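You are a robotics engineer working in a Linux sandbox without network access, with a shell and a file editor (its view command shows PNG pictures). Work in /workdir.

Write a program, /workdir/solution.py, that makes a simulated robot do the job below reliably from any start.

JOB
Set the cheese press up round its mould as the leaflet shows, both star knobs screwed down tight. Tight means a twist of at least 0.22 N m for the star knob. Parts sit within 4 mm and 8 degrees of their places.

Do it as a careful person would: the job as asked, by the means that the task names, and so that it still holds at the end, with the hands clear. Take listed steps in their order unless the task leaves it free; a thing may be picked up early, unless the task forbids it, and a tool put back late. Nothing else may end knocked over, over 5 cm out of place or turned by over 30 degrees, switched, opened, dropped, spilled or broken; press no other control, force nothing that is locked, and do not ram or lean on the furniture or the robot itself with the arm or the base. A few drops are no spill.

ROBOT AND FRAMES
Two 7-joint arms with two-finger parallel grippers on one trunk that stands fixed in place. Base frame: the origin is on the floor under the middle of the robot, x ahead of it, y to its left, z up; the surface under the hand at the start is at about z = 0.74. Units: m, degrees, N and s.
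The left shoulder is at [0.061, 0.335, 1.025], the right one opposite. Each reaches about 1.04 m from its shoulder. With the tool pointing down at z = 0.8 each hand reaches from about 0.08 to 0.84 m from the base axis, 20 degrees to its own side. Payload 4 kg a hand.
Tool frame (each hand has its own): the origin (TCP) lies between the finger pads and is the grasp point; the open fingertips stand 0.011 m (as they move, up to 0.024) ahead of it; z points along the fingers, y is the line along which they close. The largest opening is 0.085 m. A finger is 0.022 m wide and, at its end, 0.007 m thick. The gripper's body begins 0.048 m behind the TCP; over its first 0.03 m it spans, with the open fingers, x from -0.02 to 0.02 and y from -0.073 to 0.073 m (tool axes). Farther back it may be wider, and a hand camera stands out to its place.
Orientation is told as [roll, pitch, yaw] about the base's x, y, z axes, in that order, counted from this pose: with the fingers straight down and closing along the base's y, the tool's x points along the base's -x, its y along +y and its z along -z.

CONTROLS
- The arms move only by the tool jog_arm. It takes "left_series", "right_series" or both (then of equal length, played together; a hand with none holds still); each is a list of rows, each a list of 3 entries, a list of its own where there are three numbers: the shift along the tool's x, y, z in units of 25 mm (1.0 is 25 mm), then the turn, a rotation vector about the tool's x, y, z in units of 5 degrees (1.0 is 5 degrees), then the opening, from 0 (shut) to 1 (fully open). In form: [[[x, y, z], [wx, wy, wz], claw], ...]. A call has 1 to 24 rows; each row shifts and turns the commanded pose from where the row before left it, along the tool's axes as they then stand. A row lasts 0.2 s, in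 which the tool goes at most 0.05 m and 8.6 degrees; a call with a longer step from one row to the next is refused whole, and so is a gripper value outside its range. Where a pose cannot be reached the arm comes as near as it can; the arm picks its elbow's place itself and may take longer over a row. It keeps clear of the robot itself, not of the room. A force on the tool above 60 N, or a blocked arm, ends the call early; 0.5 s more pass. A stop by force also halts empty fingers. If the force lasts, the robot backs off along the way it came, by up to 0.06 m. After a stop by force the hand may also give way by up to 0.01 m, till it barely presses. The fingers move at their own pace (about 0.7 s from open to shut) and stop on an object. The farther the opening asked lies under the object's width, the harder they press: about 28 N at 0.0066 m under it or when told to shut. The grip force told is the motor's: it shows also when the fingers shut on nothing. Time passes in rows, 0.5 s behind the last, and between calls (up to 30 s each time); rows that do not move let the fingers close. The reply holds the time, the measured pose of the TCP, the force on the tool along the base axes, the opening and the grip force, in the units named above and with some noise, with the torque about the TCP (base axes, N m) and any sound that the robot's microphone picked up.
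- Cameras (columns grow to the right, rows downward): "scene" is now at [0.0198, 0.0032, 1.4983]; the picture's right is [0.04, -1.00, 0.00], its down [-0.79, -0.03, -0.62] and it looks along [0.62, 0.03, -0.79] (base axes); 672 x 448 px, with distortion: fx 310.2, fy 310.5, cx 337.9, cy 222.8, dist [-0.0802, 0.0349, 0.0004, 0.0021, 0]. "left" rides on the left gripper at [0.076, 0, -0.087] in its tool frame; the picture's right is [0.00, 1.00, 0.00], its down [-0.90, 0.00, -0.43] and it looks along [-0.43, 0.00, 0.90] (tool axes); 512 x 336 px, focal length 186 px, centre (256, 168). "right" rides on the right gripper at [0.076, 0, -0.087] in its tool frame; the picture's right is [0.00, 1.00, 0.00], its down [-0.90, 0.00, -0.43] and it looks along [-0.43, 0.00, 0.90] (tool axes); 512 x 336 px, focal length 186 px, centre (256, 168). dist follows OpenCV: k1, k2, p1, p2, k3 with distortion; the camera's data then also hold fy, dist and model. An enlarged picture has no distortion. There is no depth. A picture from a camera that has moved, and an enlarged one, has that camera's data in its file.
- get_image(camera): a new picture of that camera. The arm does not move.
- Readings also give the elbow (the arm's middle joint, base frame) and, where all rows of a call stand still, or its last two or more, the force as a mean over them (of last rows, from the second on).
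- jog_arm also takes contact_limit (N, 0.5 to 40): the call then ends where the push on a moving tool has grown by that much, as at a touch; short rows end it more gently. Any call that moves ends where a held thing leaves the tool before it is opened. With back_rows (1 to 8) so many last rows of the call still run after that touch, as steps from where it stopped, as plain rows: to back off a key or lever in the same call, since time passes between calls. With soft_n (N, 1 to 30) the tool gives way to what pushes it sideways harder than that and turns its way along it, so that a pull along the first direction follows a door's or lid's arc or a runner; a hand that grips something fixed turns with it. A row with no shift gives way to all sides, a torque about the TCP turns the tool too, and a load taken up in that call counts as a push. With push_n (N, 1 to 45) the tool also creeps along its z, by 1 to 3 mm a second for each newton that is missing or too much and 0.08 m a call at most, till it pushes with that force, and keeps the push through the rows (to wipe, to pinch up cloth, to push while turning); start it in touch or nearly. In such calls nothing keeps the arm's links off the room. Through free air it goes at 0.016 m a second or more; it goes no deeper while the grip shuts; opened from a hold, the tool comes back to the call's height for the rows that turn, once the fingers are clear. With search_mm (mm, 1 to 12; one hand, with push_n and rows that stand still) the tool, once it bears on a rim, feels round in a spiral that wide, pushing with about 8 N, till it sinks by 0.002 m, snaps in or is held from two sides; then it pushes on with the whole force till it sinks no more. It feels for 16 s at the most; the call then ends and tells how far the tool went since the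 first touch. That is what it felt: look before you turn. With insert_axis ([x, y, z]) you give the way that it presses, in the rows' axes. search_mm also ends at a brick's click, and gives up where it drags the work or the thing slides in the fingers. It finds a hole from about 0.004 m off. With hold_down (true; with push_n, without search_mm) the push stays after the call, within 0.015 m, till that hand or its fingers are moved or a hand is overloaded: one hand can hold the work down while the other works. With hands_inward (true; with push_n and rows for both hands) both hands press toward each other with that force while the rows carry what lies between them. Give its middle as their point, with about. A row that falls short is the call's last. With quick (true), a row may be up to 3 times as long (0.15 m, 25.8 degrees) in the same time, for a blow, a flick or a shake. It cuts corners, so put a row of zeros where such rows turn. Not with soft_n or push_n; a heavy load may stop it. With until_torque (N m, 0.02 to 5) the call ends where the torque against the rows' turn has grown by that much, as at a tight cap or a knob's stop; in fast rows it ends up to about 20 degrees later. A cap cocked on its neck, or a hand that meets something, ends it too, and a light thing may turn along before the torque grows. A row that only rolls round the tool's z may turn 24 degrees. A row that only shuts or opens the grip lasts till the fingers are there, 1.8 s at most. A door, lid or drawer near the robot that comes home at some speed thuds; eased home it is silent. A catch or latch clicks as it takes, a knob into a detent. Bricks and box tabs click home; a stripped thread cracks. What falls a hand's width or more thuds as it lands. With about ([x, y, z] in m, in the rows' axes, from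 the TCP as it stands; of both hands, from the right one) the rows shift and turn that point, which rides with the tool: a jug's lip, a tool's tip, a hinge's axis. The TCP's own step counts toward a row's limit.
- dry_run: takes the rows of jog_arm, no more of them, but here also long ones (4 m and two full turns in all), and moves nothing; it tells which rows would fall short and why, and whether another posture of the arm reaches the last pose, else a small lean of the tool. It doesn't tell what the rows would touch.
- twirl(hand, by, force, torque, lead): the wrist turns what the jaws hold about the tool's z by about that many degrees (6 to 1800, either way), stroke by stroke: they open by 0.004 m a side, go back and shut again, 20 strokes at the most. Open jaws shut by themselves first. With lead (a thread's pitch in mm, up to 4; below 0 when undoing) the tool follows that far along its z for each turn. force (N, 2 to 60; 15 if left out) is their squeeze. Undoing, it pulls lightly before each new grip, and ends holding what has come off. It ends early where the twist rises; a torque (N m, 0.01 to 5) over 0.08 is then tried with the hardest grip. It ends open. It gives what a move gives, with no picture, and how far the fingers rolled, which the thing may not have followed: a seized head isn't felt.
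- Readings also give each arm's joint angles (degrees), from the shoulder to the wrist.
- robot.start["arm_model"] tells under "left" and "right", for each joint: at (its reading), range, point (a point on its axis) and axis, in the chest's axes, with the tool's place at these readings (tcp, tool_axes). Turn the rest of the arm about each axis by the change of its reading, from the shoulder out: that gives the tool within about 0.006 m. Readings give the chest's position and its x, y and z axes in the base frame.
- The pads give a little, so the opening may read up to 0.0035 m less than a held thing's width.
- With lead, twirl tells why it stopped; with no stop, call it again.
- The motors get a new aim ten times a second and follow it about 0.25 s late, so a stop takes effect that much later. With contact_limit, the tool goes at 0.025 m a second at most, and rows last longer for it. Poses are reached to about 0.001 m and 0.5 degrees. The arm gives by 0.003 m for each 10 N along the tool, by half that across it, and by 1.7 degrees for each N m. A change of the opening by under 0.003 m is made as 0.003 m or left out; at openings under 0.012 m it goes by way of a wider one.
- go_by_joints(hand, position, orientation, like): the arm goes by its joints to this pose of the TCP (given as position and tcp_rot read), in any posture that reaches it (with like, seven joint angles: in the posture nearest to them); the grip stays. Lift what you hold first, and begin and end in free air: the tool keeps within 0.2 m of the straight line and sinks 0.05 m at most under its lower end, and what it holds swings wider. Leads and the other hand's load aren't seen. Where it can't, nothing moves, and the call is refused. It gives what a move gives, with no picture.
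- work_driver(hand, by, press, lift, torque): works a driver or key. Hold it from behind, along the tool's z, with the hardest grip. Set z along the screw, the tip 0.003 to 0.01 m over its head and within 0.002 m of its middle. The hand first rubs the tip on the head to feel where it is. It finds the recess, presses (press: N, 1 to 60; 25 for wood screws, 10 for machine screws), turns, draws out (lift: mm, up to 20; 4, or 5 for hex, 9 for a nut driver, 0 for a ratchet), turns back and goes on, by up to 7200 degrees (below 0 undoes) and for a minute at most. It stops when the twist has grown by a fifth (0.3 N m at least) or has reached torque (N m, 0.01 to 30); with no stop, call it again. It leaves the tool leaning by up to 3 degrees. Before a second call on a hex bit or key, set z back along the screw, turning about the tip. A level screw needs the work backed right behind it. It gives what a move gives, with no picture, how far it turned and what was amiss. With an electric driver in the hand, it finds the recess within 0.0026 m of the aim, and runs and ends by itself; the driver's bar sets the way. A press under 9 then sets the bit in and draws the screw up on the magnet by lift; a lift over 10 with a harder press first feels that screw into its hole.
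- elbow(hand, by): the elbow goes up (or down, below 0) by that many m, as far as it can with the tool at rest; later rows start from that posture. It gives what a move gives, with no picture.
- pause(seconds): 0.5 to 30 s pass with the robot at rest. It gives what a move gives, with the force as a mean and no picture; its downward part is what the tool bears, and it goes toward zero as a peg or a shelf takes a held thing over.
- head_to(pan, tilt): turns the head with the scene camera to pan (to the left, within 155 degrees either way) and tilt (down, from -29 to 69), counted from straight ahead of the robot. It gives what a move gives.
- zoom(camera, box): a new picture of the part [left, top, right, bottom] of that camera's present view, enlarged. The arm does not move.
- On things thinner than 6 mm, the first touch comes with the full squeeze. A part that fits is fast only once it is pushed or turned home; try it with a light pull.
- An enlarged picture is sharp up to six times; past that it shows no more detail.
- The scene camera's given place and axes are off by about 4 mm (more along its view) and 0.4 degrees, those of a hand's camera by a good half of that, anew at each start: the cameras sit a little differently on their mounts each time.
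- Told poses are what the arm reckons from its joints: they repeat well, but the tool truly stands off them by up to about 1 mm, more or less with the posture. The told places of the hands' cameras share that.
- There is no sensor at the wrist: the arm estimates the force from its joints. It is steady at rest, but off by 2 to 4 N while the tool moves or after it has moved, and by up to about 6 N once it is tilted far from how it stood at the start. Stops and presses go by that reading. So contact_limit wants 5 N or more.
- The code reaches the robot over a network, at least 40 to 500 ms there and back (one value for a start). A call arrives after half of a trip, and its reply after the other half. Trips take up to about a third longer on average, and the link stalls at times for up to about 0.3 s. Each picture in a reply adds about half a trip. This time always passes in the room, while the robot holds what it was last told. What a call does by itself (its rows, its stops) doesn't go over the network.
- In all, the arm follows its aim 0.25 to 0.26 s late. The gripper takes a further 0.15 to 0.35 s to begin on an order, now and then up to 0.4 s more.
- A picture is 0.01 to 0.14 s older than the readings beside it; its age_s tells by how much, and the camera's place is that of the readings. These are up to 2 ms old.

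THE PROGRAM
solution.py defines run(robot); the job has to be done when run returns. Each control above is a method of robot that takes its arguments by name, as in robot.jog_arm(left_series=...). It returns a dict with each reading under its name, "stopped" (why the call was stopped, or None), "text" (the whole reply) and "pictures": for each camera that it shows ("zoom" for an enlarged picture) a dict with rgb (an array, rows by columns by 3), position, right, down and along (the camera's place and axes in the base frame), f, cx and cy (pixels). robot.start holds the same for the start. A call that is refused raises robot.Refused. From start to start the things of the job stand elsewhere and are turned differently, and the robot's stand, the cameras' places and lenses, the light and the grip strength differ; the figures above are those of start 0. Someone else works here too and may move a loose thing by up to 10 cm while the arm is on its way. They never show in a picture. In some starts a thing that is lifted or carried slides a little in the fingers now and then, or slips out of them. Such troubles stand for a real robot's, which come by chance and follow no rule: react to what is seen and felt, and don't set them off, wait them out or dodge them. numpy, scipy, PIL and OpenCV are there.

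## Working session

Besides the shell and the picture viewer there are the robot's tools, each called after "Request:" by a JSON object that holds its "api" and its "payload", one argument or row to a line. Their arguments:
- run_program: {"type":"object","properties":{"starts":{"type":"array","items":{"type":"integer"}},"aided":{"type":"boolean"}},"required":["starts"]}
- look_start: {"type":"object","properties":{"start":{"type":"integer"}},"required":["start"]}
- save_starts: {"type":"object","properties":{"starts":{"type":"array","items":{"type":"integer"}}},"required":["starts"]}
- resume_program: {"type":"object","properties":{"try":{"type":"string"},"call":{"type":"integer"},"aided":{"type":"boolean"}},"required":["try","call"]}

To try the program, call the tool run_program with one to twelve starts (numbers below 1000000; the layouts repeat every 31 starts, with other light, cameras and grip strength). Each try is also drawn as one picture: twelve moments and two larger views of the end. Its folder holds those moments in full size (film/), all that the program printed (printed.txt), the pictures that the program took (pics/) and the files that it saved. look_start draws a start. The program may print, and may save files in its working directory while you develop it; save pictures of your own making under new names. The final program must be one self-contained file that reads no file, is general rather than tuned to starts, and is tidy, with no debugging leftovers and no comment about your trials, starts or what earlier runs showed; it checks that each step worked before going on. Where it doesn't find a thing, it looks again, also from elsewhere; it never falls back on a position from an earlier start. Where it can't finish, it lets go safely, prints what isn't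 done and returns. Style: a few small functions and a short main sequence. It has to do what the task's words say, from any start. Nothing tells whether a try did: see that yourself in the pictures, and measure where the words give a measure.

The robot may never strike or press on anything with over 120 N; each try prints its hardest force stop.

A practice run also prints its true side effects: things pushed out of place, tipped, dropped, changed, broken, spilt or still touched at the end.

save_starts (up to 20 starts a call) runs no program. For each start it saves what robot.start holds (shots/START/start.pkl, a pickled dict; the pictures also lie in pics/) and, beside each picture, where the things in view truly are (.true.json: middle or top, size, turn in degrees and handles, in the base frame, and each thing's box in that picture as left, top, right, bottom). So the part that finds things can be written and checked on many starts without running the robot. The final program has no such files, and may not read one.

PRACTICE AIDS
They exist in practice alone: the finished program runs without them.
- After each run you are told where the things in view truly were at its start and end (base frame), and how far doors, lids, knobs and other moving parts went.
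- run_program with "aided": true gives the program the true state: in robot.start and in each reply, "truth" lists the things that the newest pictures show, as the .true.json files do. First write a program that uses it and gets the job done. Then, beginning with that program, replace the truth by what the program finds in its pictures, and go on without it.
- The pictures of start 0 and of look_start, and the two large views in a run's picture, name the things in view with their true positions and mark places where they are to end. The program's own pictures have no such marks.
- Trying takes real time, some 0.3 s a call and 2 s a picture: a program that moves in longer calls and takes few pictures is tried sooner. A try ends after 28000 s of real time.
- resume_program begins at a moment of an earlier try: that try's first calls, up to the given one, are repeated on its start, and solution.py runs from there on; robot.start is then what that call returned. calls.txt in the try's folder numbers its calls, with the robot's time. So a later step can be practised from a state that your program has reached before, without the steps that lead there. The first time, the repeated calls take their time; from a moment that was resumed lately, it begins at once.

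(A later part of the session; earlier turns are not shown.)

```bash
cd /workdir/runs; awk -F'[][ ]' '$2>=895 && $2<=1110' 036_start23/log.txt | grep -v "elbow\|survey\|LAG" | cut -c1-200; echo; awk -F'[][ ]' '$2>=760 && $2<=815' 036_start21/log.txt | grep -v "elbow\|survey\|LAG" | cut -c1-200
```

```text
[897 r1769 c306]   ends [(0, 0.58, 135), (180, 0.46, 53)]
[897 r1769 c306] inspect pin 0.58 2 [ 640.84 -101.04  751.67] 0.25 [-5.91 -0.41  1.99]
[897 r1771 c306] plan pin 1.50 (right 22.00 22.00 -50.01 44.56)
[905 r1778 c307] check pin 0.50 [-0.26  0.86  0.58 -0.11 -0.28  0.  ]
[910 r1783 c307] grip pin 7.90 [-1.4 -0.5  3.6] [ 0.31 -0.18 -0.01  0.06 -0.07 -0.05]
[918 r1801 c309] held pin steady [(0.49, [-0.8, 0.0, -0.6, -0.3, 0.3, 0.1]), (0.51, [1.5, -0.0, -3.8, -0.2, 0.1, -0.0]), (0.5, [2.6, 0.0, -5.5, -0.0, 0.1, -0.1])] 7.90
[918 r1806 c310]   base 0.65 [-0.77 -1.12 -0.    0.   -0.    0.48] 8
[918 r1809 c311] host pale bar 0.70 [ 0.26 -0.46  0.    0.   -0.   -0.  ] [-0.74  0.77 96.5 ]
[924 r1811 c311] above [-0.74 -0.3  -0.28  0.26 -0.1  -0.01]
[927 r1818 c311]   STOP right jog_arm stopped in row 11 (right hand): the force on the tool changed by as much as was asked; the comm [681.2  85.7 929.5] [-0.9 -1.3  0.5]
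[927 r1818 c311] lowered [-0.44  0.2  10.42  0.26 -0.1  -0.01] [-1.3 -0.7 -0.2] [-0.9 -1.3  0.5] [ 0.14 -0.17 -0.23]
[930 r1825 c313] held pin steady [(0.51, [-0.0, -0.0, -0.0, -0.0, 0.1, 0.0]), (0.53, [-0.0, -0.0, 0.1, 0.0, 0.4, 0.1]), (0.59, [2.8, -0.0, -4.0, 0.1, -0.1, 0.1])] 7.90
[930 r1830 c314]   base 0.65 [ 0.13  0.12 -0.    0.   -0.    0.04] 8
[930 r1834 c314] host pale bar 0.67 [ 0.17  0.1   0.    0.   -0.   -0.  ] [-0.64  0.6  96.5 ]
[935 r1836 c314] above [-0.27 -0.53  0.02 -0.17  0.2   0.05]
[938 r1843 c314]   STOP right jog_arm stopped in row 9 (right hand): the force on the tool changed by as much as was asked; the comma [682.   85.5 929.2] [ 0.3 -1.2 -1.1]
[938 r1843 c314] lowered [ 0.03 -0.23 10.12 -0.17  0.2   0.05] [-1.2 -1.5 -0.9] [ 0.3 -1.2 -1.1] [0.19 0.09 0.18]
[957 r1932 c314]     OFF right [ -0.3    2.4  -11.    -0.41  -0.25  -1.38] [ 26.7  53.5 -14.8  50.8  10.2  55.8   5.7] []
[957 r1932 c314] felt [-0.27  2.17 -0.88 -0.57 -0.05 -1.33] [-2.3 -5.9  6.9] [0.32 0.02 0.02]
[963 r1945 c314]     OFF right [-0.94  1.56 -5.73  0.48 -0.09  1.41] [ 26.5  51.8 -15.8  46.2   9.5  61.7   7.6] []
[983 r1965 c317]   ends [(2, 0.55, 100), (178, 0.36, 23)]
[983 r1965 c317] inspect pin 0.55 2 [683.65  93.43 851.74] 2.28 [-1.    2.2   2.12]
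[983 r1968 c320]   base 0.62 [-1.44  0.2  -0.    0.    0.   -0.06] 8
[983 r1968 c320] placed pin [0.66 4.95 1.24] 2.28
[983 r1968 c320] TROUBLE the pin does not sit right
[999 r1988 c323]   base 0.47 [ 0.44  0.23 -0.   -0.    0.    0.18] 24
[1013 r2010 c326]   ends [(0, 0.67, 152), (180, 0.47, 58)]
[1013 r2010 c326] inspect pin 0.67 2 [682.98  91.58 851.53] 0.40 [-0.31 -0.85 -0.18]
[1013 r2016 c328]   base 0.48 [-0.06 -0.04 -0.   -0.    0.   -0.  ] 8
[1013 r2016 c329] placed pin [-0.39  2.92  1.03] 0.40
[1025 r2033 c334]   ends [(1, 0.65, 179)]
[1025 r2033 c334] inspect dark bar 0.65 2 [529.27  89.62 758.72] 1.15 [ 0.26 -1.16  0.68]
[1025 r2033 c334] plan dark bar 1.43 (left 12.00 12.00 -89.91 -89.80)
[1035 r2042 c334] check dark bar 0.85 [-0.03  0.97 -0.5   0.03 -0.01 -0.04]
[1040 r2050 c334] grip dark bar 28.10 [-1.7  0.5  1.8] [ 0.64 -0.09  0.24 -0.1   0.29 -0.06]
[1044 r2060 c336] held dark bar steady [(0.64, [-0.6, 0.0, -0.4, -0.0, -0.2, 0.0]), (0.55, [0.2, 0.0, -0.8, 0.0, -1.4, 0.1]), (0.65, [-0.9, 0.0, 0.5, 0.1, 0.5, 0.0])] 28.10
[1044 r2065 c338]   base 0.63 [-0.26  1.45  0.   -0.    0.   -0.01] 8
[1050 r2070 c338] above [ 0.59 -0.56  0.26  0.23 -0.    0.18]
[1054 r2080 c338] lowered [ 0.59 -1.26  1.06  0.23 -0.    0.18] [-0.7 -0.2  1.7] [0.7 1.8 3.6] [-0.3   0.08  0.22]
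[1067 r2098 c344]   ends [(3, 0.58, 110)]
[1067 r2098 c344] inspect dark bar 0.58 2 [683.22  89.03 896.24] 2.91 [-0.79 -0.53  0.69]
[1067 r2100 c346]   base 0.49 [ 0.43  0.24  0.   -0.    0.   -0.18] 8
[1067 r2100 c346] placed dark bar [-0.93 -1.97  1.74] 2.91
[1088 r2124 c355]   ends [(0, 0.58, 166), (180, 0.35, 39)]
[1088 r2124 c355] inspect knob 0.58 2 [690.44 253.75 751.54] 0.17 [ 2.33 -0.92  1.76]
[1088 r2127 c356] plan knob 0.91 (left 0.00 0.00 76.04 90.01)
[1104 r2138 c357] check knob 0.62 [ 0.07 -0.14  1.07  0.13 -0.13 -0.04]
[1109 r2148 c357] grip knob 32.40 [1.9 0.3 2. ] [-0.54  0.75 -0.18 -0.02 -0.1   0.06]

[765 r1430 c229] held pin SLID [(0.41, [-0.4, -0.0, -0.3, 0.0, 0.4, 0.0]), (0.49, [0.9, 0.0, -2.2, 0.0, 0.6, -0.0]), (0.52, [2.1, -0.0, -3.8, -0.2, 0.3, -0.1])] 7.90
[765 r1436 c230]   base 0.62 [-0.33 -0.64 -0.   -0.   -0.    0.41] 8
[765 r1439 c231] host pale bar 0.57 [-0.   -0.44  0.   -0.    0.   -0.  ] [-0.74  0.36 96.5 ]
[771 r1441 c231] above [-0.29 -1.19 -0.64  0.11 -0.08 -0.01]
[773 r1446 c231]   STOP right jog_arm stopped in row 8 (right hand): the force on the tool changed by as much as was asked; the comma [729.5 -11.  929.6] [-0.2 -0.3  1.1]
[773 r1446 c231] lowered [ 0.01 -0.39 12.56  0.11  0.02 -0.01] [-0.2 -0.2 -0.1] [-0.2 -0.3  1.1] [0.14 0.05 0.19]
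[776 r1456 c232] held pin steady [(0.51, [0.0, -0.0, 0.0, 0.1, 0.0, -0.1]), (0.5, [0.0, 0.0, -0.1, 0.1, 0.1, 0.0]), (0.52, [1.5, -0.0, -2.0, 0.0, -0.3, 0.0])] 7.90
[776 r1464 c234]   base 0.62 [-0.11 -0.3   0.   -0.   -0.   -0.01] 8
[776 r1468 c234] host pale bar 0.57 [ 0.21  0.08  0.   -0.    0.   -0.  ] [-0.66  0.15 96.5 ]
[781 r1470 c234] above [ 0.    0.3  -0.14 -0.25 -0.   -0.1 ]
[784 r1475 c234]   STOP right jog_arm stopped in row 8 (right hand): the force on the tool changed by as much as was asked; the comma [729.8 -10.7 929.5] [-0.4 -0.5  2.6]
[784 r1475 c234] lowered [ 0.2   0.1  12.46 -0.25 -0.   -0.1 ] [-0.3 -0.9  1.3] [-0.4 -0.5  2.6] [0.32 0.17 0.02]
[787 r1485 c234]   STOP right jog_arm stopped in row 2 (right hand): it sank and bears again, or is held from two sides; the commande [730.6 -10.3 918.6] [ 0.3 -0.3  2.2]
[787 r1485 c234] felt [ 1.    0.5   1.56  0.12 -0.31  0.05] [ 0.3 -0.3  2.2] [ 0.1  -0.01  0.19]
[799 r1507 c237]   ends [(2, 0.62, 125), (178, 0.44, 45)]
[799 r1507 c237] inspect pin 0.62 2 [733.36  -8.77 851.9 ] 1.60 [-1.48  0.73 -0.2 ]
[799 r1517 c240]   base 0.58 [ 0.33 -0.08  0.    0.   -0.   -0.33] 8
[799 r1517 c240] placed pin [-1.    2.19  1.4 ] 1.60
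[811 r1531 c245]   ends [(0, 0.75, 194)]
[811 r1531 c245] inspect dark bar 0.75 2 [581.31 -35.36 758.46] 0.18 [ 1.8  -0.72  0.43]
[811 r1540 c250] plan dark bar 8.26 (right 45.00 45.00 -83.95 -90.18)
```

View /workdir/runs/036_start23/film.png

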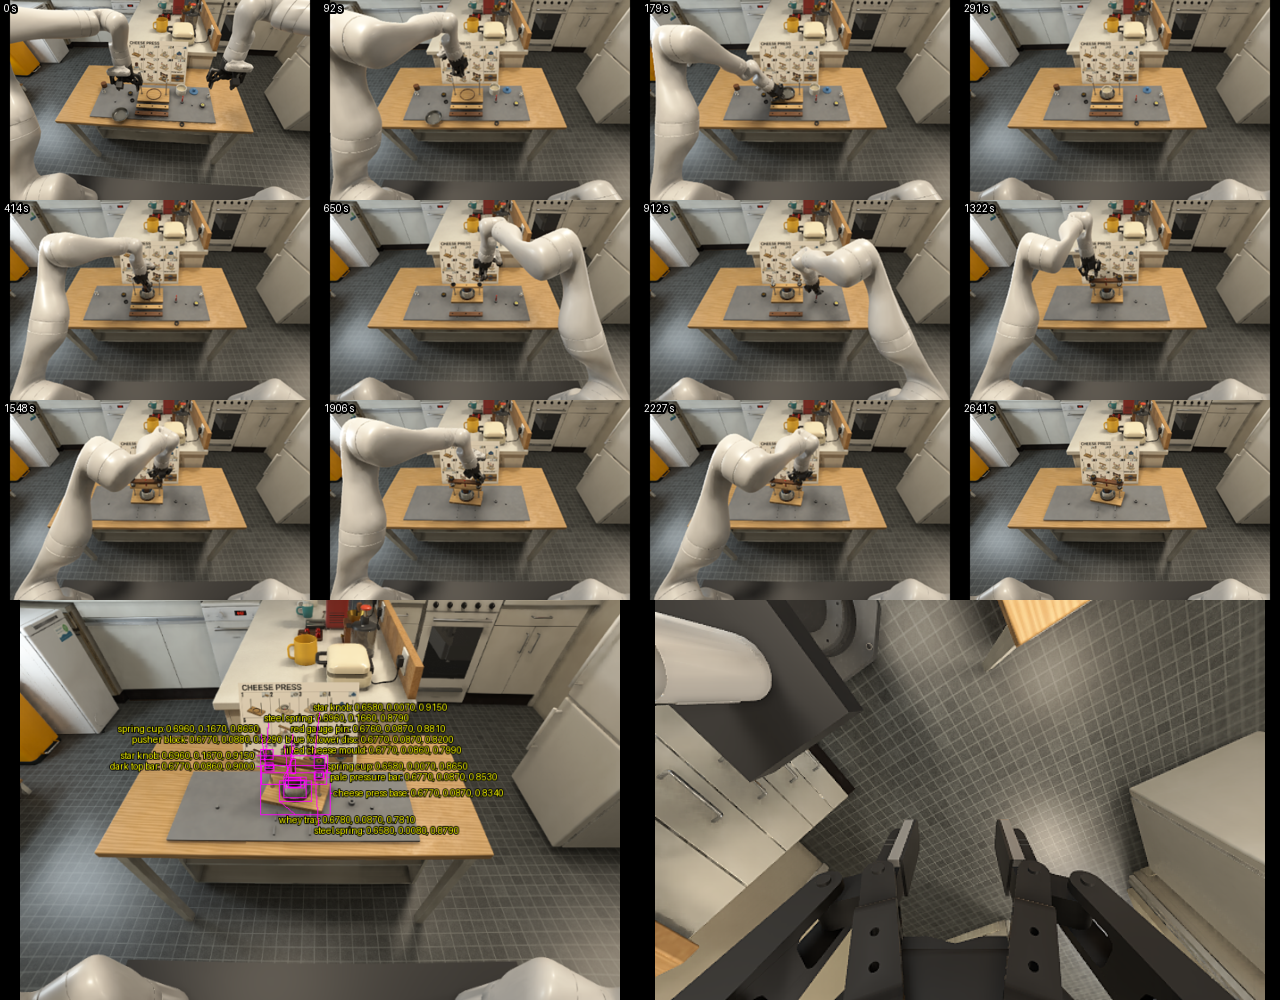

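```bash
cd /workdir/runs/036_start23; ls film; python3 -c "
from PIL import Image
import glob
for f in ['film.png']+sorted(glob.glob('film/*'))[-3:]: print(f, Image.open(f).size)"
```

```text
00_0s.png
01_92s.png
02_179s.png
03_291s.png
04_414s.png
05_650s.png
06_912s.png
07_1322s.png
08_1548s.png
09_1906s.png
10_2227s.png
11_2641s.png
film.png (1280, 1000)
film/09_1906s.png (640, 400)
film/10_2227s.png (640, 400)
film/11_2641s.png (640, 400)
```

```bash
cd /workdir/dev && cat build.sh && wc -l *.py
```

```text
#!/bin/bash
# usage: build.sh extra files...
cd /workdir/dev
cat a_geom.py b_view.py c_fit.py d_parts.py e_arm.py f_plan.py $(ls g_*.py 2>/dev/null) h_job.py z_dev.py "$@" > ../solution.py
   152 a_geom.py
   104 b_view.py
    98 c_fit.py
   142 d_parts.py
    24 e1.py
    31 e2.py
    31 e3.py
   200 e_arm.py
   192 f_plan.py
    35 fitdims.py
   131 g_find.py
   645 h_job.py
    53 lib0.py
    36 meas.py
    12 mont.py
     5 s.py
     1 state.py
     6 t.py
    22 u.py
    10 undef.py
    12 vm.py
    20 x1.py
    69 x10.py
    31 x2.py
    35 x3.py
    11 x4.py
    23 x5.py
    21 x6.py
    15 x7.py
    43 x8.py
   100 x9.py
    46 xk.py
    70 y_aided.py
    50 z_dev.py
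  2476 total
```

```bash
cd /workdir/dev && cat e_arm.py
```

```text
# ---------------------------------------------------------------- the arms

MOUNT = frame((76, 0, -87)) @ turn(-25.4 * Y) @ turn(90 * Z)
UPPER_ARM, FOREARM, WRIST, OPEN = 420.8, 314.4, 309.5, 85


def fingertip(width):
    """How far the fingertips stand ahead of the TCP at that opening."""
    return np.sqrt(57.5 ** 2 - (width / 2 - 5.7) ** 2) - 33


@cache
def pad():
    """A finger's end, with the middle of its inner tip edge at the origin."""
    a = np.radians(np.arange(0, 91, 15))
    arc = (6.15, -4.8) + 4.8 * np.c_[np.cos(a), np.sin(a)]
    edges = [line((6.15, 0, -4.8), (6.15, 6.65, -4.8), 4.8, .4), line((10.95, 1.55, -37.45), (10.95, 6.65, -37.45), 0, .4)]
    for y in (0, 1.55, 6.65):
        edges.append(line((-6.15, y, 0), (6.15, y, 0), 0, 1))
        for side in (1, -1):
            edges += [path(np.c_[side * arc[:, 0], np.full(len(a), y), arc[:, 1]]),
                      line((side * 10.95, y, -37.45), (side * 10.95, y, -4.8), 0, 1.5)]
    slab, corners = block((-10.95, 0, -37.45), (10.95, 6.65, 0)), block((-10.95, -99, -99), (10.95, 99, 0), 4.8)
    return Shape(np.vstack(edges), lambda p: np.maximum(slab.distance(p), corners.distance(p)))


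def pair(shape):
    return shape + shape.placed(frame(axes=np.diag([1., -1, 1])))


@cache
def fingers(width):
    finger = Shape(pad().edges[::3], pad().distance) + block((-9, 6.5, -38), (9, 13, -11)) + block((-20, 0, -58), (20, 33, -38))
    link = block((-21, 7, -90), (21, width / 2 + 36, min(fingertip(width) - 50, -33)))
    return pair(finger.placed(frame((0, width / 2, fingertip(width)))) + link) + block((-24, -10, -90), (24, 10, -57))


@cache
def gripper(width):
    """The whole hand, with some room to spare round its body and its camera."""
    body = block((-45, -50, -150), (45, 50, -76), 12) + block((-54, -54, -370), (54, 54, -130), 30)
    return fingers(width) + body + block((40, -30, -130), (108, 30, -70), 8)


def camera_pose(picture):
    axes = Rotation.from_matrix(np.transpose([picture[key] for key in ("right", "down", "along")]))
    return frame(np.array(picture["position"]) * 1000, axes.as_matrix())


def zoom(robot, camera, lens, point, radius):
    """An enlarged picture round a point that is given in the camera's axes."""
    size = np.array(lens["rgb"].shape[1::-1])
    scale = lens["f"] / max(point[2], 1)
    half = size * np.clip(radius * scale / size[1], 1 / 12, 1 / 2)
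    middle = np.clip(point[:2] * scale + (lens["cx"], lens["cy"]), half, size - half)
    return robot.zoom(camera=camera, box=np.r_[middle - half, middle + half].tolist())["pictures"]["zoom"]


def swing(pose):
    """The turn that leans the tool from pointing straight down."""
    return unit(np.cross(-Z, pose[:3, 2])) * angle(-Z, pose[:3, 2])


def hand_pose(position, lean, twist):
    return frame(position) @ turn(lean) @ turn(twist * Z) @ turn(180 * X)


class Trouble(Exception):
    """A step did not go as meant."""


class Arm:
    """The pose is where the tool is read to be, the aim where it was last sent.
    The hold is the load's pose in the tool, the source the tool's pose as it took the load.
    Shunned poses are those in which something has gone wrong."""

    def __init__(self, robot, name, side):
        self.robot, self.name, self.side = robot, name, side
        self.shoulder = np.array([61, 335 * side, 1025])
        self.width, self.mount, self.load, self.hold, self.source = OPEN, MOUNT, None, None, None
        self.shunned = []
        self.read(robot.start)
        self.lens = robot.start["pictures"][name]
        self.lens_offset = difference(camera_pose(self.lens), self.pose @ MOUNT)[:3]

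    def read(self, reply):
        axes = Rotation.from_euler("xyz", reply[self.name + "_tcp_rot"], degrees=True).as_matrix()
        self.pose = self.aim = frame(np.array(reply[self.name + "_position"]) * 1000, axes) @ turn(180 * Y)
        self.opening = reply[self.name + "_opening"] * 1000
        self.elbow = np.array(reply[self.name + "_elbow"]) * 1000 - self.shoulder
        self.force = np.array(reply[self.name + "_contact_force"])  #DEV
        self.moment = np.array(reply[self.name + "_moment"])  #DEV

    def call(self, control, **arguments):
        try:
            reply = getattr(self.robot, control)(**arguments)
        except self.robot.Refused as refusal:
            raise Trouble(f"the {self.name} arm refused to move: {refusal}")
        self.read(reply)
        dev_call(self, control, arguments, reply)  #DEV
        if self.load and (self.opening < max(self.load.width - 5.5, 1.2) or "left the tool" in str(reply["stopped"])):
            part, self.load = self.load, None
            part.pose = None
            raise Trouble(f"the {part.name} slipped out")
        return reply

    def strain(self, pose):
        """Near zero where the arm is at ease, infinite where it cannot go."""
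        wrist = apply(pose, -WRIST * Z) - self.shoulder
        span, along = np.linalg.norm(wrist), unit(wrist)
        if not 310 < span < 724:
            return np.inf
        share = (UPPER_ARM ** 2 - FOREARM ** 2 + span ** 2) / (2 * span)
        elbow = share * along + np.sqrt(UPPER_ARM ** 2 - share ** 2) * unit(Z - along * along[2])
        forearm = (wrist - elbow) @ pose[:3, :3]
        bend, roll, lean = angle(forearm, Z), abs(heading(forearm)), angle(pose[:3, 2], -Z)
        across = -self.side * (wrist[1] + self.shoulder[1])
        if not 15 < bend < 112 or roll > 155 or lean > 58 or across > 200:
            return np.inf
        excess = np.array([(span - 680) / 20, (380 - span) / 50, (bend - 100) / 8, (35 - bend) / 10,
                           (roll - 110) / 35, (lean - 20) / 25, across / 100])
        alike = sum(np.abs(pose - other)[:3, :3].max() < .4 and np.abs(pose - other)[:2, 3].max() < 60 for other in self.shunned)
        return (np.maximum(excess, 0) ** 2).sum() + 1.5 * alike

    def raise_elbow(self):
        """Bring the elbow back to the top of its circle, from which it drifts as the arm moves."""
        along = unit(apply(self.pose, -WRIST * Z) - self.shoulder)
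        out, up = (v - along * (v @ along) for v in (self.elbow, Z))
        if angle(out, up) > 16:
            before = self.pose  #DEV
            self.call("elbow", hand=self.name, by=(np.linalg.norm(out) * unit(up)[2] - out[2]) / 1000)
            note("  elbow", self.name, angle(out, up), angle(self.elbow - along * (self.elbow @ along), up), difference(self.pose, before))  #DEV

    def twist(self, pose):
        """The camera's heading round the tool, counted so that it never passes the wrist's stop."""
        outward = heading(pose[:3, 3] - self.shoulder)
        return outward + (heading((turn(-swing(pose)) @ pose)[:3, 0]) - outward + 180) % 360 - 180

    def route(self, corners, step=30):
        """The poses, one for each row, on straight lines through the corners."""
        poses = []
        for ends in zip(corners, corners[1:]):
            first, last = (np.r_[pose[:3, 3], swing(pose), self.twist(pose)] for pose in ends)
            shift, lean, twist = (np.linalg.norm(change) for change in np.split(last - first, [3, 6]))
            count = int(np.ceil(max(shift / step, (lean + twist) / 8)))
            poses += [hand_pose(v[:3], v[3:6], v[6]) for v in np.linspace(first, last, count + 1)[1:]]
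        return poses

    def play(self, poses, **options):
        steps = [inv(a) @ b for a, b in zip([self.aim, *poses], poses)]
        rows = [[(step[:3, 3] / 25).tolist(), (turn_of(step) / 5).tolist(), self.width / OPEN] for step in steps]
        return not self.call("jog_arm", **{self.name + "_series": rows}, **options)["stopped"]

    def follow(self, poses, **options):
        """Play one row for each pose; true if nothing stopped the arm or held it back."""
        for some in (poses[i:i + 24] for i in range(0, len(poses), 24)):
            if not self.play(some, **options):
                return False
            if np.linalg.norm(difference(self.pose, some[-1])) > 3.5:
                note("    LAG", self.name, difference(self.pose, some[-1]), self.force)  #DEV
                self.play([self.aim] * 3)
            error = difference(self.pose, some[-1])
            if np.linalg.norm(error) < 3.5:
                self.aim = nudged(some[-1], error[:3] / 6, error[3:] / 6)
            else: note("    OFF", self.name, error, DEV["joints"], [l[:200] for l in DEV["text"].split("\n") if ": [" not in l and not l.startswith(("left_", "right_", "time_s"))])  #DEV
            if np.linalg.norm(error) > 8:
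                return False
        return True

    def move(self, *corners, step=30, **options):
        return self.follow(self.route([self.aim, *corners], step) + [corners[-1]], **options)

    def grip(self, width):
        self.width = float(np.clip(width, 0, OPEN))
        self.follow([self.aim] * 4)

    def calibrate(self):
        """Find how the camera sits on its mount from the look of the open fingers; true if they were seen."""
        points = apply(inv(MOUNT), [(0, -45, -3), (0, 45, -3)])
        views = [View(zoom(self.robot, self.name, self.lens, point, 25), MOUNT) for point in points]
        pads = pair(pad().placed(frame((0, 42.65, 10.95))))
        pose, score = locate(pads, [np.eye(4)], views, grid((8, 8, 10), 1), stiff(5, .1), 1)
        note("calibrated", self.name, score, difference(inv(pose) @ MOUNT, MOUNT))  #DEV
        if score > .55:
            self.mount = inv(pose) @ MOUNT
        return score > .55

    def placed(self, picture):
        """The tool's pose as this picture of its camera was taken."""
        return nudged(camera_pose(picture), -self.lens_offset) @ inv(MOUNT)

    def look(self, point, radius):
        picture = zoom(self.robot, self.name, self.lens, apply(inv(self.pose @ self.mount), point), radius)
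        tool = self.placed(picture)
        view = View(picture, tool @ self.mount, [fingers(round(self.opening)).placed(tool)])
        view.tool = tool
        view.opening = self.opening  #DEV
        return view
```

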